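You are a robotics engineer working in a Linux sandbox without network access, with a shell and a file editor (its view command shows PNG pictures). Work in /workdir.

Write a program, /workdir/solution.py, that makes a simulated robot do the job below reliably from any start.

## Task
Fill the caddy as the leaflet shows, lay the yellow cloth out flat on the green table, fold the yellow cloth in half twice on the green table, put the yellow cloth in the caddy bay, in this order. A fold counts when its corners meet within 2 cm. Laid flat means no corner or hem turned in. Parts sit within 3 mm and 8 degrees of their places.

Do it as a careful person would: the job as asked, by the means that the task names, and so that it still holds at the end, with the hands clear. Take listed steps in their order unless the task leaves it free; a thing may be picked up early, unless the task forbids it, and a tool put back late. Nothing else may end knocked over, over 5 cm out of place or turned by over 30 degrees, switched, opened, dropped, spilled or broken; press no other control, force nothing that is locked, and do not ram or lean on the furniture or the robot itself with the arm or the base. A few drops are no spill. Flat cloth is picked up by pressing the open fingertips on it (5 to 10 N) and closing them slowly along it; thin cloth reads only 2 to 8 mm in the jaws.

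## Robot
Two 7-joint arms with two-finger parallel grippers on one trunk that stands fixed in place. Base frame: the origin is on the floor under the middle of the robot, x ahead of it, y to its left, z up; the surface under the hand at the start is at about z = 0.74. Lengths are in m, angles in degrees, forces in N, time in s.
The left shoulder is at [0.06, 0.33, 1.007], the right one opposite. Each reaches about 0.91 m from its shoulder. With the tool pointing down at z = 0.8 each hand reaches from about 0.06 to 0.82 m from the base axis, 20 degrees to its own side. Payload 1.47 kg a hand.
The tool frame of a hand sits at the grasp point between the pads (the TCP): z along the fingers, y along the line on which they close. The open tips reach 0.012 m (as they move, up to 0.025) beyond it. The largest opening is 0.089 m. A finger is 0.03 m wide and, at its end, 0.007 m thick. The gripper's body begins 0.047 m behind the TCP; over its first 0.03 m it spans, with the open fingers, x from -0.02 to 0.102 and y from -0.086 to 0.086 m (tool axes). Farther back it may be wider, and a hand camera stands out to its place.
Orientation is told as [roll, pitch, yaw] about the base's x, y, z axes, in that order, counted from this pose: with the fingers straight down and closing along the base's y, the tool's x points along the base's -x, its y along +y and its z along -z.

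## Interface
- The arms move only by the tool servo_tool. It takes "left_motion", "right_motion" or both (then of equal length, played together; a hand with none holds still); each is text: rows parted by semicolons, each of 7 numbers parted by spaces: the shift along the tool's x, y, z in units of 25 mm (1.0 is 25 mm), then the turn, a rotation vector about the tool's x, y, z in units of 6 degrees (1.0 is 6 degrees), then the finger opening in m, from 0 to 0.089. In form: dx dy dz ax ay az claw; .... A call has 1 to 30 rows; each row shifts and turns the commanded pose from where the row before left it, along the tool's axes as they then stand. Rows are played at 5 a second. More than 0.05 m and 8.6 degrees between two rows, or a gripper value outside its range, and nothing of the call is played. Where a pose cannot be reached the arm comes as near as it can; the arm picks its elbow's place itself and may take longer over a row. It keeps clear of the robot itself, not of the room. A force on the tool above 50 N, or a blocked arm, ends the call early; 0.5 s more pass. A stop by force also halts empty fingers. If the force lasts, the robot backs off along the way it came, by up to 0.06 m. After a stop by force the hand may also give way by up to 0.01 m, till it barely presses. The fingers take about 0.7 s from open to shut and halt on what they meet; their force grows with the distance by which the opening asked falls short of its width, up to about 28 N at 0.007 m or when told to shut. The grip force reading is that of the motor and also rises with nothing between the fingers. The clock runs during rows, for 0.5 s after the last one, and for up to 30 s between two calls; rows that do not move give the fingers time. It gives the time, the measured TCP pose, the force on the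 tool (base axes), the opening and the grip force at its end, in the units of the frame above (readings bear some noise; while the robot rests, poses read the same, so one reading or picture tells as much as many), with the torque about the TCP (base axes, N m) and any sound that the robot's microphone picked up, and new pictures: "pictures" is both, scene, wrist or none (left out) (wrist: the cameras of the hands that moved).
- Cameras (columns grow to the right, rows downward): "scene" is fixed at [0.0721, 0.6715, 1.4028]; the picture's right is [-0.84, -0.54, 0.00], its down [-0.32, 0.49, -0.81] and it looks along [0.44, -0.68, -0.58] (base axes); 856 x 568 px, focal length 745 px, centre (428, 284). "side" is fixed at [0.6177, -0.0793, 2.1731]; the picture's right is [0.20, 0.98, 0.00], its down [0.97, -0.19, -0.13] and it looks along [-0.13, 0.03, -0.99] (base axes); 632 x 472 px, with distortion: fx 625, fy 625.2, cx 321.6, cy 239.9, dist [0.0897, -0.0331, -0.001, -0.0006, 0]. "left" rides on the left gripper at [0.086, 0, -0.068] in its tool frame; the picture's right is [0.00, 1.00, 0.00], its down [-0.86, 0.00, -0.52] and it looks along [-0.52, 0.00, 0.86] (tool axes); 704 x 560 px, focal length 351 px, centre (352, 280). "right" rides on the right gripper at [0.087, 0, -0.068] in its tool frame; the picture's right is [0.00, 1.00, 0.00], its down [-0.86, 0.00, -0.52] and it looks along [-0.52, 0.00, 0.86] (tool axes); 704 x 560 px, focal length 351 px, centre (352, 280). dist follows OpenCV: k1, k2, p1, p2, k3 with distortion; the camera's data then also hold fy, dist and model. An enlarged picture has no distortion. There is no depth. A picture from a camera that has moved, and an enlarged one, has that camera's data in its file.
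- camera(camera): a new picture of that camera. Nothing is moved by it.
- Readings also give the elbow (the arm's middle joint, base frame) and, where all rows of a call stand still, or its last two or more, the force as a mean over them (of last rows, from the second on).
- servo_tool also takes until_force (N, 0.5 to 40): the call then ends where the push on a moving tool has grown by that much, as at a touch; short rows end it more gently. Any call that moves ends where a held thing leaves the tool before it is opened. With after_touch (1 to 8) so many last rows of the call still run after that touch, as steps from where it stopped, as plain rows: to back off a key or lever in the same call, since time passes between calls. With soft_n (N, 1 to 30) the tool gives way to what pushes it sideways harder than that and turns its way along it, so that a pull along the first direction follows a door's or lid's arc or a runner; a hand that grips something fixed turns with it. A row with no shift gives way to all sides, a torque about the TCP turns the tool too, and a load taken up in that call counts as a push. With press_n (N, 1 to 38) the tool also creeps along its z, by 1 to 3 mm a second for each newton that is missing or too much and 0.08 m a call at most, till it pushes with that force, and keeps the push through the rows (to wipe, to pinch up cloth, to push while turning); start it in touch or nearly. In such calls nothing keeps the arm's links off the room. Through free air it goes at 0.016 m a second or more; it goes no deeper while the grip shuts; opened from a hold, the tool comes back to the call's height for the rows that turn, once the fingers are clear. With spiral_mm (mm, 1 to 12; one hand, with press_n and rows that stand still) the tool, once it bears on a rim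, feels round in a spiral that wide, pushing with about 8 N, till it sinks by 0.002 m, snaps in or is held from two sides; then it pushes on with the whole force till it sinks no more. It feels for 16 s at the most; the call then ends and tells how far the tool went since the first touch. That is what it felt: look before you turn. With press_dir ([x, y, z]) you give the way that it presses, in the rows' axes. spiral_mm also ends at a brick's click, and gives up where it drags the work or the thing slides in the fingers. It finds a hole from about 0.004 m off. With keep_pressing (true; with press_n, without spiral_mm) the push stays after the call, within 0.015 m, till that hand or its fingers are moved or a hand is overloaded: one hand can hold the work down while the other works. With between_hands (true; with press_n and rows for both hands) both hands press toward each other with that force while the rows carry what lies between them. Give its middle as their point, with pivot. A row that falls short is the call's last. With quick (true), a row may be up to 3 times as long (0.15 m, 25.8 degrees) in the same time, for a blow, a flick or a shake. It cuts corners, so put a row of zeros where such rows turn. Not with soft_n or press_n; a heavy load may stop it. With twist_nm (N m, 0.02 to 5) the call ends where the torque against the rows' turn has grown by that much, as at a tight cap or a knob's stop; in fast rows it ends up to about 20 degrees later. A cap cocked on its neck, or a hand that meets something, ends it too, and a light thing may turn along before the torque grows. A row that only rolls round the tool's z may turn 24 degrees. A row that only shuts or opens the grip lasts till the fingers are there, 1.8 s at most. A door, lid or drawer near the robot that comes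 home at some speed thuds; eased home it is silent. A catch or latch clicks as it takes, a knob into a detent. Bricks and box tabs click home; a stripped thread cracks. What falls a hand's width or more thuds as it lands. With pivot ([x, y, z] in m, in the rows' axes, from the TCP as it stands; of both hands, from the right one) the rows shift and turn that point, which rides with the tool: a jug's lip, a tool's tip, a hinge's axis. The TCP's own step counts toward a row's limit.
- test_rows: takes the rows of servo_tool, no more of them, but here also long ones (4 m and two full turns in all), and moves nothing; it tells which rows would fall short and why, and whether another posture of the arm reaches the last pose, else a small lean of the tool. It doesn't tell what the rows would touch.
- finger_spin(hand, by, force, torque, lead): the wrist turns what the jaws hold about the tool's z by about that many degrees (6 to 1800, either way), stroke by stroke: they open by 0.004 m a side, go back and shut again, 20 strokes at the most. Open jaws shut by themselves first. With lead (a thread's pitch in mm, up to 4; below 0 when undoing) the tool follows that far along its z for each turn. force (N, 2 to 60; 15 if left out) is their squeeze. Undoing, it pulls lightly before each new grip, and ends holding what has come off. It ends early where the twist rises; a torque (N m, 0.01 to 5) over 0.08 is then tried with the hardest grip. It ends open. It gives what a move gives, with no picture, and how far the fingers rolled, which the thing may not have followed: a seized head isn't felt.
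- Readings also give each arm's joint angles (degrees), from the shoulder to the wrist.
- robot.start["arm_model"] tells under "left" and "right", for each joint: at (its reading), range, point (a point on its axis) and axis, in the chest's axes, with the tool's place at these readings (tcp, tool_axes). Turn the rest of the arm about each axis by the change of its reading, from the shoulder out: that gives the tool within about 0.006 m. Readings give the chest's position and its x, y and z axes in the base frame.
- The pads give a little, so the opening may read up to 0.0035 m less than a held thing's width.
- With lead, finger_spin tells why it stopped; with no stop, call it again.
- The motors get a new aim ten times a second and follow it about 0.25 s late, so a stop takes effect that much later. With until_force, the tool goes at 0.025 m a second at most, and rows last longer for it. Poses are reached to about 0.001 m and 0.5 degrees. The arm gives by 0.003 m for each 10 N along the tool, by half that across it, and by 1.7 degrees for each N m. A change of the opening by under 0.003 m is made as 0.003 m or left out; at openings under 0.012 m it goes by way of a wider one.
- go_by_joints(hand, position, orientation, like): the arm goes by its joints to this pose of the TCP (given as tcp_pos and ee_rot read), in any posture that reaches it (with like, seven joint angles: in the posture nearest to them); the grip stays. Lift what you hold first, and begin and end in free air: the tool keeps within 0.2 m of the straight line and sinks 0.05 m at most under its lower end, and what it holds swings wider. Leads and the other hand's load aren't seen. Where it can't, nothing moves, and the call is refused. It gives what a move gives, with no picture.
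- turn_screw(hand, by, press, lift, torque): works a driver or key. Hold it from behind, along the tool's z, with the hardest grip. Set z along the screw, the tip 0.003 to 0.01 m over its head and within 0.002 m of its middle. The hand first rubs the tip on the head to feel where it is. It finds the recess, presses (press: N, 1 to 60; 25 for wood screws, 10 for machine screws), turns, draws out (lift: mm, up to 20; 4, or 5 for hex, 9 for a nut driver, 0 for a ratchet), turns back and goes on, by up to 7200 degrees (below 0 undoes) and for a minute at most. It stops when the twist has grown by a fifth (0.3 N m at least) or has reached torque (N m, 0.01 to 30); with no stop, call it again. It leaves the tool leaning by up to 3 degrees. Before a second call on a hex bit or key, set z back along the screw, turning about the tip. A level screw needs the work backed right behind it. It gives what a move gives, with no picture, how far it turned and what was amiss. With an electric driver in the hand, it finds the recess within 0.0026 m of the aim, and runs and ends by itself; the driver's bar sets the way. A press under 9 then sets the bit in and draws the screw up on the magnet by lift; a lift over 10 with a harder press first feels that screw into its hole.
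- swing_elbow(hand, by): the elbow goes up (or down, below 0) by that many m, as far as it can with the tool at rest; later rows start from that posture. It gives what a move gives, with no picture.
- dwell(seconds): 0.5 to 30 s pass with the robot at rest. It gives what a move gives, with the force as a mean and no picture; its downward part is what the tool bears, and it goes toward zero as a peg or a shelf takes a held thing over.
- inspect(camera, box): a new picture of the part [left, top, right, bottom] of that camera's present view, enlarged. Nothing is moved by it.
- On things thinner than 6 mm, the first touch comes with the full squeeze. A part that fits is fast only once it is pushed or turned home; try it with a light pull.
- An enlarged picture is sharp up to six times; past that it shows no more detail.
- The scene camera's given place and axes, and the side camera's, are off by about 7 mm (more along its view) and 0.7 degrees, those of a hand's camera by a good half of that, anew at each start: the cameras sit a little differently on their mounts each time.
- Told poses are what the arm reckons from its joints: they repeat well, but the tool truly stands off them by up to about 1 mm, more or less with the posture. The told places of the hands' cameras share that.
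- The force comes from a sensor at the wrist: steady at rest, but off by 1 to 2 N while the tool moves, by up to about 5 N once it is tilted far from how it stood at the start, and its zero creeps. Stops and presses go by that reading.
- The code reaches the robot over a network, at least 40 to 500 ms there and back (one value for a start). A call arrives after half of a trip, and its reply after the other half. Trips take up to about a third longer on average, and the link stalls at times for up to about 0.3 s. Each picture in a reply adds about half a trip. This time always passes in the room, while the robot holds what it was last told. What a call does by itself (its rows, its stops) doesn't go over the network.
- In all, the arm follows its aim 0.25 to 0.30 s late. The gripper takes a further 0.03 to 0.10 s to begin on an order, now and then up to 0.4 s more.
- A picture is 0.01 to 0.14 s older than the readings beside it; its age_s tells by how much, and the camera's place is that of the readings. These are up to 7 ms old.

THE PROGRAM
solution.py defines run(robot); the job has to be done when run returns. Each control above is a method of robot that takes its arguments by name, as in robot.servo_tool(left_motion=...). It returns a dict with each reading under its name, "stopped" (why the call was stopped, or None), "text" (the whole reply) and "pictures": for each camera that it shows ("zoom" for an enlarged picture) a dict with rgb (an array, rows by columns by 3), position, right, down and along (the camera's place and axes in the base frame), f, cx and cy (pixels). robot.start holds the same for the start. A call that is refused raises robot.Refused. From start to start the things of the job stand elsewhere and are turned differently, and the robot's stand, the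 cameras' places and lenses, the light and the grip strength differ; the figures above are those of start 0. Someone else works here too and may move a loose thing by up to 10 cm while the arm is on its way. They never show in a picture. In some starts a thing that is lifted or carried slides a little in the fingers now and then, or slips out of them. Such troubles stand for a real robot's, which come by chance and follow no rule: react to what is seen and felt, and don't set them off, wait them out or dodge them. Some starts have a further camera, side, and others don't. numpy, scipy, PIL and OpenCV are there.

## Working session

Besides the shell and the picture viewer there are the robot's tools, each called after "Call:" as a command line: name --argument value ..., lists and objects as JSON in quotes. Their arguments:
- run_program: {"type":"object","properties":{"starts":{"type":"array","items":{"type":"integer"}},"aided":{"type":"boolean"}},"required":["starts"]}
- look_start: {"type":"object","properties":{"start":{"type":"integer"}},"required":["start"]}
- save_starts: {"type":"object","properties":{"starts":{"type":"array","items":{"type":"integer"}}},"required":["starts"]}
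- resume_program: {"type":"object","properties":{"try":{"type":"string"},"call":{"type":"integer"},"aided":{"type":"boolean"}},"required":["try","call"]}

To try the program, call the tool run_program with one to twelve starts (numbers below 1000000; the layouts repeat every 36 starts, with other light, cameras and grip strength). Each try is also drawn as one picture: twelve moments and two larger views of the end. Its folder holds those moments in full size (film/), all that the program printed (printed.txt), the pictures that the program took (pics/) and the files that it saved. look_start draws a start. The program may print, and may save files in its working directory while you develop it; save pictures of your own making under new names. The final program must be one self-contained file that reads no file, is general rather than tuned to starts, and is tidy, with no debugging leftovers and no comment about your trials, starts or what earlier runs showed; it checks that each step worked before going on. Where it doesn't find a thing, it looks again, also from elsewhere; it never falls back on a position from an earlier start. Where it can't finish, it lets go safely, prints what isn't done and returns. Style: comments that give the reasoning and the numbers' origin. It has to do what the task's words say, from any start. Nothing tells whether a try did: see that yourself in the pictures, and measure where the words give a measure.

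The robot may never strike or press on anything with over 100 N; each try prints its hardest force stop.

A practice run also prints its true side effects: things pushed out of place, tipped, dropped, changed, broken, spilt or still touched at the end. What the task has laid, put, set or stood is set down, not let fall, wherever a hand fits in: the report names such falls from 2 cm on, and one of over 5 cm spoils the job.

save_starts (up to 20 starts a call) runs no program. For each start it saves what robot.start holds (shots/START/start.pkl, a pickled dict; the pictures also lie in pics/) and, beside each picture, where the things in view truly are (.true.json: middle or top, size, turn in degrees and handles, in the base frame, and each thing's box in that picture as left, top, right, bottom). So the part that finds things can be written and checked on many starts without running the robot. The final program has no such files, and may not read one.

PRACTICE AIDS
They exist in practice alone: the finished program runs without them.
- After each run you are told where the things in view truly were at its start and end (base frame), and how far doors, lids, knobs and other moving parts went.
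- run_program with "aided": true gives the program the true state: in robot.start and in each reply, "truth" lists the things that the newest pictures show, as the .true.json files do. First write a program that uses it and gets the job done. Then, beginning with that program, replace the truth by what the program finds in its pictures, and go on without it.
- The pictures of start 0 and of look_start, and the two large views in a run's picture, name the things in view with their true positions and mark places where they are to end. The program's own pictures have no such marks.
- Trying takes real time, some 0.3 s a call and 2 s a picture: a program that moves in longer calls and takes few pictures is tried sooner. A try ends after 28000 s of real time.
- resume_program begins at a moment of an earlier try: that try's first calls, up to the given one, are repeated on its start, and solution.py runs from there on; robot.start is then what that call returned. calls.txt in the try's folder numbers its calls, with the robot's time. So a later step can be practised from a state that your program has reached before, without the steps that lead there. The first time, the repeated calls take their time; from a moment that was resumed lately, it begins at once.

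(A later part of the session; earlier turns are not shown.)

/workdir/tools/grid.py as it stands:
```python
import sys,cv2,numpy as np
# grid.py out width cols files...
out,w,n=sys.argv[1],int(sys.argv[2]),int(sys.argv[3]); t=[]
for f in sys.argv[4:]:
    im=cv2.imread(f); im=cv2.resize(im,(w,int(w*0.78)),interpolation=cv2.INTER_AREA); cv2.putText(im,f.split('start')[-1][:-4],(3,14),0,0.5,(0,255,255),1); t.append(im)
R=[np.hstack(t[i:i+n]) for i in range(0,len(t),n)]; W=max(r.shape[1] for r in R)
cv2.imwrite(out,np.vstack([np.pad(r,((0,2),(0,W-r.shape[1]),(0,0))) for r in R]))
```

```bash
cd /workdir && cat src/88_job.py; cat exp7.py; grep -n -i -B3 -A12 "spray" runs/051_start39/log.txt | head -120
```

```text
# ---------------------------------------------------------------- the job

# Seconds on the robot's clock. Once round, the whole job takes about 1000 of them.
LAST_ROUND, GIVE_UP = 2100, 2900


def fold_and_stow(bench):
    """Lays the cloth flat, folds it twice and puts it in the bay. A fold that turns out badly is
    shaken out and made anew while there is time. Gives what is amiss at the end."""
    rig, folded_at = bench.rig, None

    def insist(good, flaw):
        if not good:
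            flaws.append(flaw)
            if rig.now["clock"] < LAST_ROUND:
                raise Trouble(flaw)

    for _ in range(12):
        flaws = []
        try:
            outline, folded_at = lay_flat(bench, lambda flat: can_fold(bench, flat), folded_at, GIVE_UP), []
            outline = look_at_fold(bench, first_fold(bench, outline), SIDE)
            folded_at = corners_from(outline, towards(180))[:2]
            insist(outline.neat, "the corners of the first fold do not meet")
            outline = look_at_fold(bench, second_fold(bench, outline), SIDE / 2)
            corner = OpenCorner(bench, outline, (1, 1))
            folded_at = [corner.xy]
            insist(outline.neat and corner.meets(), "the corners of the second fold do not meet")
            outline = look_at_fold(bench, into_bay(bench, outline), SIDE / 2)
            corner = OpenCorner(bench, outline, (1, -1))
            folded_at = [corner.xy]
            insist(bench.caddy.in_bay(outline.points).min() > -0.008, "the cloth is not wholly in the bay")
            insist(outline.neat and corner.meets(), "the cloth's corners have come apart in the bay")
            return flaws
        except Trouble as trouble:
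            log('TROUBLE',str(trouble)); print('!!',str(trouble)[-30:],end=' ') #D
            put_down(bench)
            flaws = ["the cloth is not folded and in the bay: %s" % trouble]
    return flaws


def do_job(bench):
    for _ in range(3):
        try:
            get_bearings(bench)
            break
        except Trouble as trouble:
            problem = trouble
            log('TROUBLE',str(trouble)); print('!!',str(trouble)[-30:],end=' ') #D
    else:
        return ["nothing was moved: %s" % problem]
    flaws = fill_caddy(bench)
    print('filled %.0f'%SPY.clock,end=' ') #D
    flaws += fold_and_stow(bench)
    for hand in SHOULDER:
        try:
            park(bench, hand)
        except Trouble:
            bench.rig.go({hand: bench.rig.pose(hand).shifted((0, 0, 0.05))})
    return flaws


def run(robot):
    flaws = do_job(Bench(Rig(robot)))
    for flaw in flaws:
        print("Not done:", flaw)
    if not flaws:
        print("The caddy is filled, and the cloth lies folded in its bay.")

def run(robot):
    global SPY,VAR
    SPY=robot=Spy(robot); SPY.limit=1150; VAR=layout()%2
    try:
        bench=Bench(Rig(robot)); print('V%d'%VAR,end=' ')
        print(do_job(bench),'DONE %.0f'%SPY.clock)
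    except TimeoutError: print('time')
35-  #32 52.1 camera camera=right
36-  #33 55.0 go_by_ hand=right position=[0.6184435414353918, -0.17003326969999782, 0.9633408905643888] orientation=[0.0, 0.0, -88.39563390460293] like=[15.959399732990871, 21.722869212348076, 0.0, 89.14330726379524, 0.0002714102783103753, 69.13197310780609, -75.63956415397149] r n1 p[0.6194, -0.171, 0.9636] r[0.1, -0.1, -88.4] F[0.2, -0.2, -0.1] w0.0887 g0 j7=-76 e[ 0.21 -0.29  1.26]
37-  #34 55.0 camera camera=right
38:SURVEY {'brown jar': 0.8, 'spray can': 1.17, 'red jar': 1.15, 'black jar': 1.13, 'suede pack': 1.18, 'dauber': 0.82, 'lace pack': 0.88, 'cleaner bottle': 1.0}
39-  #35 58.2 servo_  r n1 p[0.6186, -0.1704, 0.9634] r[0.1, -0.1, -88.4] F[0.3, -0.1, -0.1] w0.0456 g0 j7=-76 e[ 0.21 -0.29  1.26]
40-  #36 59.4 go_by_ hand=right position=[0.6606901712474574, -0.2084534729827309, 0.9532573050730067] orientation=[0.0, 0.0, -90.0] like=[11.415459211952506, 28.860616188275927, 0.0, 80.13073832380708, 0.00010299775263531569, 71.00600281910667, -78.57868003998159] r n1 p[0.6609, -0.208, 0.9536] r[-0.1, 0.3, -89.9] F[0.6, 0.5, 0.3] w0.0456 g0 j7=-78 e[ 0.24 -0.29  1.24]
41-  #37 59.4 camera camera=right
42-PLAN cleaner bottle 0 0.0580 20 -90.0000 -90.0358
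43-  #38 61.8 go_by_ hand=right position=[0.6602661447692624, -0.14198106000952992, 0.8996253928474741] orientation=[0.0, 20.000000000000004, -90.0] like=[11.205109974084355, 31.36766437165571, 0.0, 87.60339348322611, 23.01132050734727, 59.111507050921446, -90.38730208877868] r n1 p[0.6605, -0.1423, 0.8999] r[-0.1, 20.2, -90.1] F[-0.1, 0.6, -0.5] w0.0456 g0 j7=-90 e[ 0.25 -0.29  1.23]
44-  #39 61.8 camera camera=right
45-   hover cleaner bottle 1.00 (-0.7,-0.3)
46-  #40 66.5 servo_ until_force=4 r n16 p[0.6603, -0.1428, 0.8213] r[-0.1, 20.3, -90.1] F[0.1, 0.2, 0.0] w0.0456 g0 j7=-94 e[ 0.28 -0.29  1.21]
47-  #41 68.2 servo_  r n1 p[0.6602, -0.1427, 0.8213] r[-0.1, 20.3, -90.1] F[0.0, 0.2, 0.0] w0.0335 g27 j7=-94 e[ 0.28 -0.29  1.21]
48-  #42 69.9 servo_  r n4 p[0.6605, -0.1424, 0.8516] r[-0.1, 20.2, -90.1] F[0.2, -0.2, -1.3] w0.0335 g26 j7=-92 e[ 0.27 -0.3   1.22]
49-  #43 71.1 servo_  r n1 p[0.6601, -0.1421, 0.871] r[-0.1, 20.3, -90.1] F[0.1, 0.3, -1.0] w0.0335 g26 j7=-91 e[ 0.26 -0.3   1.22]
50-  #44 73.1 go_by_ hand=right position=[0.6538442349670355, 0.12799288047026638, 0.882606120847649] orientation=[0.0, 20.000000000000014, -90.03579036256195] like=[32.99362268721832, 57.932447736117254, 0.0, 47.29134294795579, 18.481587271480016, 64.74118570606234, -63.43138420246111] r n1 p[0.6536, 0.1282, 0.8828] r[-0.1, 20.0, -90.0] F[-0.2, 0.0, -1.1] w0.0335 g26 j7=-62 e[ 0.29 -0.18  1.12]
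--
60-  #50 83.7 go_by_ hand=right position=[0.4656319996700525, -0.25304752048664814, 0.9632573050730067] orientation=[0.0, 0.0, -90.0] like=[10.710015114976995, -10.41146790161209, 0.0, 128.77900885499506, 0.0003939638568540892, 61.63111236711251, -79.28634567821301] r n1 p[0.4657, -0.253, 0.9629] r[0.2, 0.1, -90.1] F[0.1, 0.7, 0.0] w0.0425 g0 j7=-79 e[ 0.06 -0.33  1.3 ]
61-  #51 85.0 servo_  r n2 p[0.4653, -0.2534, 0.9627] r[0.2, 0.0, -90.1] F[0.0, 0.4, 0.0] w0.0496 g0 j7=-79 e[ 0.06 -0.33  1.3 ]
62-  #52 85.0 camera camera=right
63:PLAN spray can 0 0.0540 10 -90.0000 -90.1988
64-  #53 87.2 go_by_ hand=right position=[0.4658588877999234, -0.18483538280626027, 0.9077652284259693] orientation=[0.0, 10.000000000000002, -90.0] like=[15.620469165719317, -4.814875949310373, 0.0, 133.624040345122, 12.775977604678728, 49.175015158366605, -82.57886097126126] r n1 p[0.4657, -0.1845, 0.9074] r[-0.2, 9.9, -89.9] F[0.0, 0.3, 0.0] w0.0496 g0 j7=-83 e[ 0.09 -0.32  1.3 ]
65-  #54 87.2 camera camera=right
66:   hover spray can 0.98 (-0.2,-0.3)
67-  #55 91.6 servo_ until_force=4 r n15 p[0.4655, -0.1858, 0.833] r[-0.1, 10.0, -89.9] F[-0.4, 0.3, -0.3] w0.0496 g0 j7=-86 e[ 0.13 -0.31  1.3 ]
68-  #56 93.4 servo_  r n1 p[0.4659, -0.1858, 0.8335] r[-0.1, 10.0, -89.9] F[-0.1, 0.0, -0.2] w0.0375 g27 j7=-86 e[ 0.13 -0.31  1.3 ]
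69-  #57 95.6 servo_  r n4 p[0.466, -0.1859, 0.8634] r[0.0, 10.0, -89.9] F[0.0, 0.4, -0.6] w0.0360 g27 j7=-85 e[ 0.11 -0.32  1.3 ]
70-  #58 96.8 servo_  r n1 p[0.4661, -0.1859, 0.8838] r[0.1, 10.0, -90.0] F[0.3, 0.3, 0.2] w0.0353 g24 j7=-84 e[ 0.1  -0.32  1.3 ]
71-  #59 99.6 go_by_ hand=right position=[0.6534803997621215, 0.0682529346776985, 0.8947459564261442] orientation=[0.0, 10.000000000000002, -90.19876360316697] like=[31.230234323486403, 52.746099442860604, 0.0, 51.814345131753, 9.047371153541448, 70.41119840268996, -61.22795133536705] r n1 p[0.6531, 0.0683, 0.8944] r[0.2, 10.0, -90.1] F[0.3, 0.1, -0.5] w0.0344 g24 j7=-61 e[ 0.29 -0.19  1.14]
72-  #60 99.6 camera camera=right
73:   INHAND spray can off[-4.9 46.3 32.6] tilt49 yaw34.0 0.0344
74-   CADDY [-0.0899  0.3211] held [-0.3686 -0.0676] -0.1 0.0 76.6757
75-  #61 101.8 servo_ until_force=4 r n12 p[0.6531, 0.0701, 0.8933] r[0.2, 10.2, -90.1] F[-0.4, 1.8, 1.5] w0.0344 g24 j7=-61 e[ 0.29 -0.19  1.14] STOP stopped in row 3 (right hand): the force on the tool changed by as much as was asked; the commanded pose now lies on the row's line, as far along as the tool got
76:   PUT spray can short 0.0496
77-  #62 111.1 servo_ press_n=6 spiral_mm=4 press_dir=[-0.17708474031958396, -0.0034354837918147557, 0.9841896119127969] r n3 p[0.654, 0.096, 0.8353] r[1.6, 9.4, -88.9] F[-1.1, 0.7, 7.7] w0.0192 g6 j7=-60 e[ 0.29 -0.18  1.11]
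78-  #63 111.1 camera camera=right
79:   SPIRAL spray can [ 0.0003  0.0272 -0.0084] off[-4.  65.   7.5] tilt92 yaw0.0
80-  #64 113.7 servo_  r n2 p[0.655, 0.0967, 0.8377] r[1.7, 9.3, -88.9] F[0.0, 0.4, 0.1] w0.0459 g0 j7=-60 e[ 0.29 -0.18  1.11]
81-  #65 115.3 servo_  r n4 p[0.654, 0.0957, 0.9116] r[1.4, 8.9, -89.0] F[0.2, 0.3, -0.7] w0.0459 g0 j7=-58 e[ 0.29 -0.18  1.11]
82-  #66 115.3 camera camera=right
83:DONE spray can 0.00 (-19.3,38.8) [0.775, 0.815] 90
84-  #67 117.2 servo_  r n1 p[0.6535, 0.0953, 0.9121] r[1.2, 9.0, -89.0] F[0.1, 0.2, 0.0] w0.0381 g0 j7=-58 e[ 0.29 -0.18  1.11]
85-  #68 120.0 go_by_ hand=right position=[0.5247634894770101, -0.3143867419762798, 0.9012573050730067] orientation=[0.0, 0.0, -148.55455390644116] like=[1.8946261658143617, 3.5704533326293824, 0.0, 124.11329607858683, 0.00030765623539102493, 52.31490595553962, -29.54655761582451] r n1 p[0.5245, -0.3145, 0.9011] r[0.2, 0.2, -148.6] F[0.4, 0.3, -0.1] w0.0381 g0 j7=-30 e[ 0.13 -0.33  1.3 ]
86-  #69 120.0 camera camera=right
87-PLAN suede pack 0 0.0260 0 -147.9851 -270.1483
88-  #70 122.2 go_by_ hand=right position=[0.5849167844247207, -0.2773389648319725, 0.8445702479338844] orientation=[0.0, 0.0, -147.98511108377514] like=[5.701557279684509, 19.398487361320104, 0.0, 113.14417925522443, 4.909378205020839e-06, 47.45589806012208, -26.30815485223467] r n1 p[0.5846, -0.2776, 0.8447] r[0.0, 0.0, -148.1] F[0.2, 0.4, 0.1] w0.0381 g0 j7=-26 e[ 0.21 -0.32  1.27]
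89-  #71 122.2 camera camera=right
90-   hover suede pack 1.00 (0.2,-0.6,0.2)
91-  #72 125.7 servo_ until_force=4 r n10 p[0.5851, -0.2772, 0.7984] r[0.1, 0.1, -148.1] F[0.0, 0.3, 0.0] w0.0381 g0 j7=-26 e[ 0.23 -0.31  1.25]
92-  #73 127.0 servo_  r n1 p[0.5849, -0.2772, 0.7983] r[0.0, 0.1, -148.1] F[0.2, 0.0, 0.3] w0.0260 g26 j7=-26 e[ 0.23 -0.31  1.25]
93-  #74 128.6 servo_  r n4 p[0.5849, -0.2774, 0.8287] r[0.1, 0.1, -148.1] F[0.0, 0.3, -0.5] w0.0260 g27 j7=-26 e[ 0.21 -0.32  1.26]
94-  #75 129.9 servo_  r n2 p[0.5843, -0.2775, 0.8885] r[0.0, 0.0, -148.1] F[0.1, 0.2, -0.5] w0.0260 g27 j7=-26 e[ 0.19 -0.32  1.27]
95-  #76 133.8 go_by_ hand=right position=[0.653580132199979, 0.009251002722641184, 0.8885702479338844] orientation=[0.0, 0.0, 89.85174186837794] like=[29.725443275822986, 49.443421323590805, 0.0, 56.9450269194844, -0.0005086743689367451, 73.60826060859144, 119.88043606454886] r n1 p[0.6536, 0.0094, 0.888] r[0.2, 0.0, 90.0] F[0.2, 0.3, -0.4] w0.0260 g26 j7=120 e[ 0.28 -0.2   1.16]
```

```bash
cd /workdir && ls runs/051_start39 runs/051_start39/pics | head -60; grep -h INHAND runs/05[01]*/log.txt runs/04*/log.txt runs/0[0-3]*/log.txt 2>/dev/null | awk '{print}' | grep -v "tilt0 " | grep -v "tilt1 " | head -60; grep -h INHAND runs/*/log.txt | wc -l
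```

```text
runs/051_start39:
calls.txt
d01_drag.jpg
d02_lift.jpg
d03_lift.jpg
d04_smooth.jpg
d05_flat.jpg
d06_carry.jpg
d08_fold.jpg
d09_over.jpg
d10_before.jpg
d11_shut.jpg
d12_laid.jpg
d14_fold.jpg
d15_over.jpg
d16_before.jpg
d17_shut.jpg
d18_way.jpg
d19_way.jpg
d20_way.jpg
d22_bay.jpg
film
film.png
log.txt
pics
printed.txt
solution.py
t07_F1.pkl
t13_F2.pkl
t21_BAY.pkl

runs/051_start39/pics:
000_left.json
000_left.png
000_right.json
000_right.png
000_scene.json
000_scene.png
000_side.json
000_side.png
001_scene.json
001_scene.png
002_left.json
002_left.png
003_right.json
003_right.png
008_right.json
008_right.png
010_right.json
010_right.png
013_right.json
013_right.png
015_right.json
015_right.png
018_right.json
018_right.png
023_left.json
023_left.png
025_left.json
025_left.png
   INHAND spray can off[-4.9 46.3 32.6] tilt49 yaw34.0 0.0344
   INHAND suede pack off[-0.7  0.3 14. ] tilt3 yaw-90.0 0.0261
   INHAND suede pack off[-0.1 -3.7  3.1] tilt4 yaw90.0 0.0259
INHAND off[-1.5  0.5  4.9] tilt2 yaw-90.0
   INHAND dauber off[-0.9  1.3  1. ] tilt2 yaw24.0 0.0218
   INHAND spray can off[15.  19.3 24.6] tilt26 yaw86.0 0.0357
   INHAND suede pack off[ 0.8  4.2 23.5] tilt8 yaw90.0 0.0260
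304
```

```bash
cd /workdir && cat src/40_parts.py
```

```text
# ---------------------------------------------------------------- the parts

class Part:
    """A part's model, measured in enlarged pictures. It stands on its foot, which has the
    given half size (one number is a radius). The piece in its own colour is given as rings
    (height, radius) or is the whole box. The fingers grip it at one of these widths, their
    tips going so far below its top (the deepest bite first); its hole is so deep."""

    def __init__(self, height, half, widths, bites, depth, rings=None):
        self.height, self.half, self.widths, self.bites, self.depth = height, half, widths, bites, depth
        self.box = rings is None
        if self.box:
            self.shape = np.array([(x * half[0], y * half[1], z) for x in (-1, 1) for y in (-1, 1) for z in (0, height)])
        else:
            self.shape = np.vstack([lifted(rim((r,), 24)[0], z) for z, r in rings])


LID = ((0.032, 0.0205), (0.049, 0.0205), (0.050, 0.0195))
PARTS = {
    "spray can": Part(0.122, (0.019,), (0.038,), (0.054, 0.048), 0.026, ((0.093, 0.018), (0.119, 0.018), (0.122, 0.016))),
    "cleaner bottle": Part(0.112, (0.017,), (0.034,), (0.058, 0.050), 0.026, ((0.092, 0.0105), (0.110, 0.0105), (0.112, 0.0085))),
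    "lace pack": Part(0.072, (0.011, 0.022), (0.022, 0.044), (0.034, 0.026, 0.018), 0.026),
    "suede pack": Part(0.060, (0.013, 0.019), (0.026, 0.038), (0.026, 0.020, 0.014), 0.026),
    "red jar": Part(0.050, (0.0205,), (0.041,), (0.024, 0.018), 0.020, LID),
    "brown jar": Part(0.050, (0.0205,), (0.041,), (0.024, 0.018), 0.020, LID),
    "black jar": Part(0.050, (0.0205,), (0.041,), (0.024, 0.018), 0.020, LID),
    "dauber": Part(0.070, (0.0145,), (0.022,), (0.030, 0.022, 0.016), 0.020,
                   ((0.016, 0.0145), (0.030, 0.0145), (0.064, 0.011), (0.068, 0.009), (0.070, 0.005))),
}
# The leaflet's steps 2 to 5. Within a step the order is free; the hole farthest from the
# right shoulder comes first, so that the hand need not lean over a filled one.
STEPS = (("cleaner bottle", "spray can"), ("suede pack", "lace pack"), ("black jar", "brown jar", "red jar"), ("dauber",))


class Spot:
    """Where a part stands: the middle of its foot, and its turn."""

    def __init__(self, xy, angle=0.0, z=TABLE):
        self.xy, self.angle, self.z = np.array(xy[:2], float), float(angle), float(z)

    def world(self, points):
        return lifted(self.xy + turned(points[:, :2], self.angle), self.z + points[:, 2])


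# The share of its outline that agrees with a picture's edges is over 0.65 for a part seen from
# close by, and mostly over 0.45 from afar; other things of its colour come up to 0.57.
LIKELY, SURE = 0.42, 0.62
AROUND = towards(np.arange(0, 360, 12)).T


def patches(mask, least=40):
    """The outlines of a mask's patches that the picture shows whole."""
    mask = cv2.morphologyEx(mask.astype(np.uint8), cv2.MORPH_OPEN, np.ones((3, 3)))
    for outline in cv2.findContours(mask, cv2.RETR_EXTERNAL, cv2.CHAIN_APPROX_SIMPLE)[0]:
        points = outline[:, 0]
        if cv2.contourArea(outline) > least and points.min() > 0 and np.all(points.max(0) < np.array(mask.shape[::-1]) - 1):
            yield outline


def fit_patch(view, outline, shape_at, guesses):
    """Fits a convex shape to a patch, by how far each reaches in thirty directions of the
    picture. Gives the misfit (m) and the best values for shape_at."""
    seen = (outline[:, 0] @ AROUND.T).max(0) + 0.5
    pixel_size = view.pixel_size(shape_at(guesses[0]).mean(0))

    def misses(values):
        return ((view.pixel(shape_at(values)) @ AROUND.T).max(0) - seen) * pixel_size

    guess = min(guesses, key=lambda g: np.abs(misses(g)).mean())
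    if np.abs(misses(guess)).mean() > 0.012:
        return np.inf, guess
    fit = least_squares(misses, guess, loss="soft_l1", f_scale=0.001, x_scale=0.001, max_nfev=10)
    return np.abs(fit.fun).mean(), fit.x


def fit_edges(view, mask, shape_at, values, reaches):
    """Moves a convex shape onto the sharpest edges near its outline; shadows and highlights,
    which spoil patches of colour, have soft edges. Gives the share of the outline that
    agrees and the values for shape_at."""
    for reach in reaches:
        corners = view.pixel(shape_at(values))
        pixel_size = view.pixel_size(shape_at(values).mean(0))
        hull = cv2.convexHull(corners.astype(np.float32), returnPoints=False)[:, 0]
        first, second = hull, np.roll(hull, -1)
        sides = corners[second] - corners[first]
        lengths = np.linalg.norm(sides, axis=1)
        along = (np.arange(60) + 0.5) * lengths.sum() / 60
        side = np.searchsorted(np.cumsum(lengths), along)
        share = 1 - ((np.cumsum(lengths)[side] - along) / lengths[side])[:, None]
        normals = sides[side, ::-1] * (1, -1) / lengths[side, None]

        def points_at(v):
            pixels = view.pixel(shape_at(v))
            return pixels[first[side]] * (1 - share) + pixels[second[side]] * share

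        offsets = np.arange(-reach / pixel_size - 1, reach / pixel_size + 1, 0.25)
        across = points_at(values)[:, None] + offsets[:, None] * normals[:, None]
        tones = [map_coordinates(view.image[..., c], [across[..., 1], across[..., 0]], order=1, mode="nearest") for c in range(3)]
        change = np.linalg.norm(gaussian_filter1d(np.log(np.array(tones) + 30), 2, axis=2, order=1), axis=0) * 4
        # An edge with the part's own colour just inside it goes before others.
        own = sample(mask, across - 2 * normals[:, None]) > 0
        found, sharp = across[np.arange(60), (change * (1 + 2 * own)).argmax(1)], change.max(1) > 0.04
        if sharp.sum() < 20:
            return 0.0, values

        def misses(v):
            return (((points_at(v) - found) * normals).sum(1) * pixel_size)[sharp]

        def even(v):
            miss = misses(v)
            return miss - np.clip(np.median(miss), -pixel_size, pixel_size)     # blur grows or shrinks a shape evenly

        fit = least_squares(even, values, loss="cauchy", f_scale=max(0.0004, pixel_size / 2), x_scale=0.001, max_nfev=15)
        values = fit.x
    return np.sum(np.abs(fit.fun) < max(0.0006, 0.8 * pixel_size)) / 60, values


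def has_colour(view, name, spot):
    """Whether the picture shows this part's colour on its top."""
    part = PARTS[name]
    top = part.shape[part.shape[:, 2] == part.height]
    pixels = view.pixel(spot.world(np.vstack([top * (k, k, 1) for k in (0.2, 0.4, 0.6, 0.8)])))
    colours = [sample(view.image[..., c], pixels) for c in range(3)]
    return not np.isnan(colours).any() and bool(colour_masks(np.median(colours, 1))[name])


def refit(view, name, spot, reaches=(0.004, 0.002)):
    """The upright part's place, fitted to the edges near where it is thought to be, and how much of its outline agrees."""
    part = PARTS[name]
    # The angle is fitted in units that move a box's corner about as far as a shift does.
    spot_of = lambda v: Spot(v[:2], v[2] * 3000 if part.box else spot.angle, spot.z)
    guess = np.append(spot.xy, spot.angle / 3000) if part.box else spot.xy
    share, values = fit_edges(view, view.masks[name], lambda v: spot_of(v).world(part.shape), guess, reaches)
    return share * has_colour(view, name, spot_of(values)), spot_of(values)


def sightings(view, name, allowed):
    """The places in a picture where this part may stand upright on the table, as (share of
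    its outline that agrees, spot), the best first."""
    part, found = PARTS[name], []
    spot_of = lambda v: Spot(v[:2], v[2] * 3000 if part.box else 0)
    for outline in patches(view.masks[name]):
        left, top, width, height = cv2.boundingRect(outline)
        xy = view.point([left + (width - 1) / 2, top + (height - 1) / 2], TABLE + (part.shape[:, 2].min() + part.height) / 2)[:2]
        if allowed(xy):
            guesses = [np.append(xy, a / 3000) for a in range(0, 180, 15)] if part.box else [xy]
            misfit, values = fit_patch(view, outline, lambda v: spot_of(v).world(part.shape), guesses)
            if misfit < 0.007:
                found.append(refit(view, name, spot_of(values), (0.003 + misfit, 0.003, 0.002)))
    return sorted(found, key=lambda f: -f[0])


# ---------------------------------------------------------------- the leaflet

# An A3 sheet (0.42 by 0.297 m) that leans back by 27 degrees on a prop 0.2 m deep.
SHEET_HALF, SHEET_LENGTH, SHEET_DEPTH = 0.21, 0.297, 0.2
SHEET_UP = np.array([np.sin(np.radians(27)), 0, np.cos(np.radians(27))])


def find_leaflet(views, caddy):
    """The middle of the leaflet's lower edge and its turn: the place at which paper shows
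    just inside the sheet's border and none just outside."""
    def border(inset):
        lower = [inset * SHEET_UP + [0, y, 0] for y in np.linspace(-0.2, 0.2, 15)]
        sides = [s * SHEET_UP + [0, y, 0] for s in np.linspace(0.01, 0.25, 9) for y in (inset - SHEET_HALF, SHEET_HALF - inset)]
        return np.array(lower + sides)

    papers = [view.masks["paper"] for view in views]
    best, span = np.array([*caddy.world((0.27, 0)), 0.0]), np.array([0.12, 0.30, 20])
    for inset in (0.012, 0.005):
        axes = [np.linspace(b - s, b + s, n) for b, s, n in zip(best, span, (17, 31, 9))]
        shifts = np.stack(np.meshgrid(axes[0], axes[1], [TABLE]), -1).reshape(-1, 1, 3)
        scores = np.zeros((len(axes[2]), len(shifts)))
        for i, angle in enumerate(axes[2]):
            for view, paper in zip(views, papers):
                inner, outer = (sample(paper, view.pixel(shifts + Spot((0, 0), angle, 0).world(border(k))))
                                for k in (inset, -inset))
                scores[i] += np.nansum(inner - outer, axis=1)
        i, j = np.unravel_index(np.argmax(scores), scores.shape)
        best, span = np.array([*shifts[j, 0, :2], axes[2][i]]), np.array([0.02, 0.025, 5])
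    return Spot(best[:2], best[2]) if scores.max() >= 10 else None


def table_edges(view, caddy):
    """The x of the table's front edge and the y of its right end, or None if they don't show."""
    step, corner, size = 0.002, caddy.xy - (0.5, 0.9), (0.8, 0.9 - CADDY_HALF[1])
    green, seen = (view.from_above(mask.astype(np.float32), corner, size, TABLE, step)
                   for mask in (view.masks["table"], np.ones(view.rgb.shape[:2])))
    _, labels, stats, _ = cv2.connectedComponentsWithStats(cv2.morphologyEx(np.uint8(green > 0.5), cv2.MORPH_OPEN, np.ones((15, 15))))
    if len(stats) < 2:
        return None
    top, bare = labels == 1 + np.argmax(stats[1:, cv2.CC_STAT_AREA]), (green < 0.1) & (seen > 0.9)
    edges = []
    for axis in (0, 1):
        # An edge is the first row (or column) with table on one side and something else seen on the other.
        votes = (top & np.roll(bare, 3, axis) & ~np.roll(top, 1, axis)).sum(1 - axis)
        votes = np.convolve(votes, np.ones(5), "same")
        first = np.flatnonzero(top.sum(1 - axis) > 10)[0]
        if votes[first:first + 6].max() < 35:
            return None
        edges.append(corner[axis] + step * (first + np.argmax(votes[first:first + 6])))
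    return edges
```

```bash
cd /workdir && grep -l "tilt26\|tilt8 \|tilt49" runs/*/log.txt; for f in $(grep -l "tilt26" runs/*/log.txt); do grep -B8 -A12 "tilt26" $f | cut -c1-230; done; ls runs/051_start39/pics | sed -n 18,60p | tr '\n' ' '; grep -h "INHAND" runs/*/log.txt | awk '{print $2,$3,$NF}' | sort | uniq -c | sort -k2,3 -k4 | head -80
```

```text
runs/013_start31/log.txt
runs/013_start7/log.txt
runs/051_start39/log.txt
  #52 73.3 camera camera=right
   hover spray can 0.92 (-0.9,1.2)
  #53 76.8 servo_ until_force=4 r n13 p[0.618, -0.2796, 0.8471] r[0.2, 20.1, -129.8] F[-0.5, -0.4, -0.3] w0.0496 g0 j7=-69 e[ 0.2  -0.33  1.27]
  #54 77.9 servo_  r n1 p[0.618, -0.2795, 0.8473] r[0.1, 20.1, -129.8] F[-0.8, -0.2, -0.3] w0.0381 g28 j7=-69 e[ 0.2  -0.33  1.27]
  #55 79.4 servo_  r n4 p[0.6177, -0.2796, 0.8771] r[0.2, 20.1, -129.9] F[-0.5, -0.2, -0.6] w0.0357 g28 j7=-67 e[ 0.19 -0.33  1.28]
  #56 80.3 servo_  r n1 p[0.6171, -0.2794, 0.8966] r[0.2, 20.1, -129.8] F[-0.3, -0.3, -1.3] w0.0357 g28 j7=-66 e[ 0.18 -0.33  1.28]
  #57 82.3 go_by_ hand=right position=[0.7504862352213946, -0.03143319467285846, 0.9080424079516877] orientation=[2.5444437451708134e-14, 20.000000000000004, -129.86139062934498] like=[20.957919947700386, 49.285841898990014, 0.0, 
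  #58 82.3 camera camera=right
   INHAND spray can off[15.  19.3 24.6] tilt26 yaw86.0 0.0357
   CADDY [-0.9943  0.7766] held [-0.6642  0.5413] 0.2 0.0 58.1192
  #59 83.8 servo_ until_force=4 r n12 p[0.751, -0.0304, 0.908] r[-0.1, 20.3, -129.7] F[-0.5, -0.3, -0.3] w0.0357 g28 j7=-35 e[ 0.3  -0.24  1.16] STOP stopped in row 3 (right hand): the force on the tool changed by as much as was a
   PUT spray can short 0.0510
  #60 90.0 servo_ press_n=6 spiral_mm=4 press_dir=[-0.3469356515732562, 0.0016369241616403408, 0.9378875061257236] r n3 p[0.7526, -0.0344, 0.9016] r[0.1, 20.0, -128.9] F[-0.5, -0.1, 0.2] w0.0357 g28 j7=-36 e[ 0.3  -0.24  1.16] STO
  #61 90.0 camera camera=right
   SPIRAL spray can [ 0.0025 -0.0033  0.0446] off[19.1 25.7 19.4] tilt35 yaw89.0
  #62 91.5 servo_  r n3 p[0.7528, -0.0341, 0.9266] r[0.2, 20.0, -128.8] F[-0.5, -0.2, -1.6] w0.0357 g28 j7=-35 e[ 0.3  -0.24  1.16]
TROUBLE spray can it did not go into its hole {'name': 'proofing spray can', 'centre': [0.736, -0.056, 0.861], 'size': [0.038, 0.038, 0.122], 'yaw': 89.0, 'tilt': 35, 'foot_top_z': [0.796, 0.926]}
  #63 93.5 go_by_ hand=right position=[0.6174313684178071, -0.2796370386076534, 0.8972297995296329] orientation=[0.0, 20.000000000000004, -130.0] like=[1.1424167836334305, 13.484467288078488, 0.0, 116.54610056207473, 24.1970317450
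  #64 94.6 servo_  r n2 p[0.6181, -0.2796, 0.8717] r[0.0, 20.1, -130.1] F[-0.6, -0.4, -1.2] w0.0357 g28 j7=-68 e[ 0.19 -0.33  1.27]
  #65 96.0 servo_ until_force=3 r n6 p[0.6177, -0.2794, 0.8656] r[0.0, 20.1, -130.1] F[-0.3, -0.4, -1.3] w0.0357 g28 j7=-69 e[ 0.19 -0.33  1.27] STOP stopped in row 4 (right hand): the force on the tool changed by as much as was a
  #66 97.3 servo_  r n2 p[0.6177, -0.2794, 0.8656] r[0.0, 20.1, -130.1] F[-0.4, -0.2, -0.5] w0.0456 g0 j7=-69 e[ 0.19 -0.33  1.27]
010_right.png 013_right.json 013_right.png 015_right.json 015_right.png 018_right.json 018_right.png 023_left.json 023_left.png 025_left.json 025_left.png 028_left.json 028_left.png 030_left.json 030_left.png 034_right.json 034_right.png 036_right.json 036_right.png 039_right.json 039_right.png 041_right.json 041_right.png 045_right.json 045_right.png 047_right.json 047_right.png 055_right.json 055_right.png 060_right.json 060_right.png 064_right.json 064_right.png 066_right.json 066_right.png 074_right.json 074_right.png 078_right.json 078_right.png 081_right.json 081_right.png 085_right.json 085_right.png       6 black jar 0.0403
      1 black jar 0.0404
      3 black jar 0.0405
      2 black jar 0.0406
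      7 black jar 0.0407
      9 black jar 0.0408
      7 black jar 0.0409
      1 black jar 0.0410
      5 brown jar 0.0403
      2 brown jar 0.0404
      2 brown jar 0.0405
      1 brown jar 0.0406
      9 brown jar 0.0407
      7 brown jar 0.0408
      6 brown jar 0.0409
      1 brown jar 0.0410
      3 cleaner bottle 0.0331
      4 cleaner bottle 0.0332
      5 cleaner bottle 0.0333
      1 cleaner bottle 0.0334
      5 cleaner bottle 0.0335
     12 cleaner bottle 0.0336
      6 cleaner bottle 0.0337
      1 dauber off[ 0.0211
      1 dauber off[ 0.0212
      3 dauber off[ 0.0215
      4 dauber off[ 0.0216
      1 dauber off[ 0.0217
      1 dauber off[ 0.0218
      1 dauber off[-0.1 0.0212
      1 dauber off[-0.1 0.0216
      1 dauber off[-0.1 0.0217
      1 dauber off[-0.1 0.0218
      1 dauber off[-0.3 0.0216
      1 dauber off[-0.3 0.0217
      2 dauber off[-0.4 0.0218
      1 dauber off[-0.5 0.0216
      1 dauber off[-0.9 0.0218
      1 dauber off[-1. 0.0218
      1 dauber off[-1.3 0.0211
      1 dauber off[-1.4 0.0217
      1 dauber off[-1.7 0.0216
      1 dauber off[0.1 0.0211
      1 dauber off[0.1 0.0212
      1 dauber off[0.1 0.0215
      1 dauber off[0.1 0.0216
      1 dauber off[0.1 0.0218
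      1 dauber off[0.2 0.0216
      1 dauber off[0.3 0.0216
      1 dauber off[0.4 0.0216
      1 dauber off[0.7 0.0216
      6 lace pack 0.0215
     22 lace pack 0.0216
      4 lace pack 0.0217
      7 lace pack 0.0218
      1 off[ 0.2 yaw70.0
      1 off[ 0.4 yaw90.0
      1 off[ 0.5 yaw-90.0
      1 off[ 0.6 yaw142.0
      1 off[ 1.7 yaw95.0
      1 off[-0.1 -0.1 yaw-70.0
      1 off[-0.1 1.5 yaw66.0
      1 off[-0.2 0. yaw-133.0
      1 off[-0.3 0.4 yaw-173.0
      1 off[-0.6 0. yaw-90.0
      1 off[-0.9 0.4 yaw-79.0
      1 off[-1.3 0.3 yaw85.0
      1 off[-1.5 0.5 yaw-90.0
      1 off[-1.7 -0.1 yaw-38.0
      1 off[-2.1 -0.3 yaw58.0
      1 off[-2.4 2.6 yaw-143.0
      1 off[229.7 294.8 yaw69.0
      1 off[3.8 3.1 yaw-98.0
      8 red jar 0.0403
      2 red jar 0.0405
      5 red jar 0.0406
      8 red jar 0.0407
      8 red jar 0.0408
      4 red jar 0.0409
      1 spray can 0.0344
```

View /workdir/runs/051_start39/pics/060_right.png

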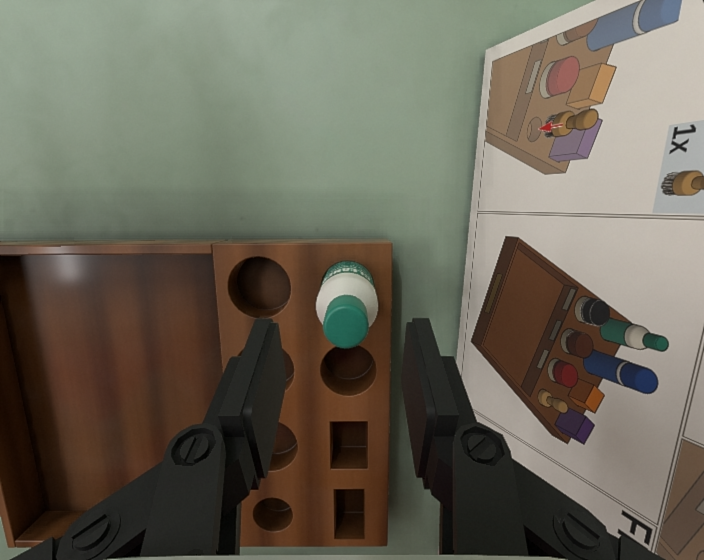

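```bash
cd /workdir && sed -n 50,85p runs/051_start39/calls.txt | cut -c1-150; python3 tools/grid.py v/a.jpg 520 3 runs/051_start39/pics/0{64,66,74,78,81,85}_right.png
```

```text
50 83.7 s go_by_joints
51 85.0 s servo_tool
52 85.4 s camera
53 87.2 s go_by_joints
54 87.5 s camera
55 91.6 s servo_tool
56 93.4 s servo_tool
57 95.6 s servo_tool
58 96.8 s servo_tool
59 99.6 s go_by_joints
60 100.0 s camera
61 101.8 s servo_tool
62 111.1 s servo_tool
63 111.4 s camera
64 113.7 s servo_tool
65 115.3 s servo_tool
66 115.7 s camera
67 117.2 s servo_tool
68 120.0 s go_by_joints
69 120.3 s camera
70 122.2 s go_by_joints
71 122.6 s camera
72 125.7 s servo_tool
73 127.0 s servo_tool
74 128.6 s servo_tool
75 129.9 s servo_tool
76 133.8 s go_by_joints
77 135.1 s servo_tool
78 135.4 s camera
79 139.0 s servo_tool
80 140.4 s servo_tool
81 142.1 s servo_tool
82 142.5 s camera
83 144.5 s go_by_joints
84 144.8 s camera
85 146.4 s go_by_joints
```

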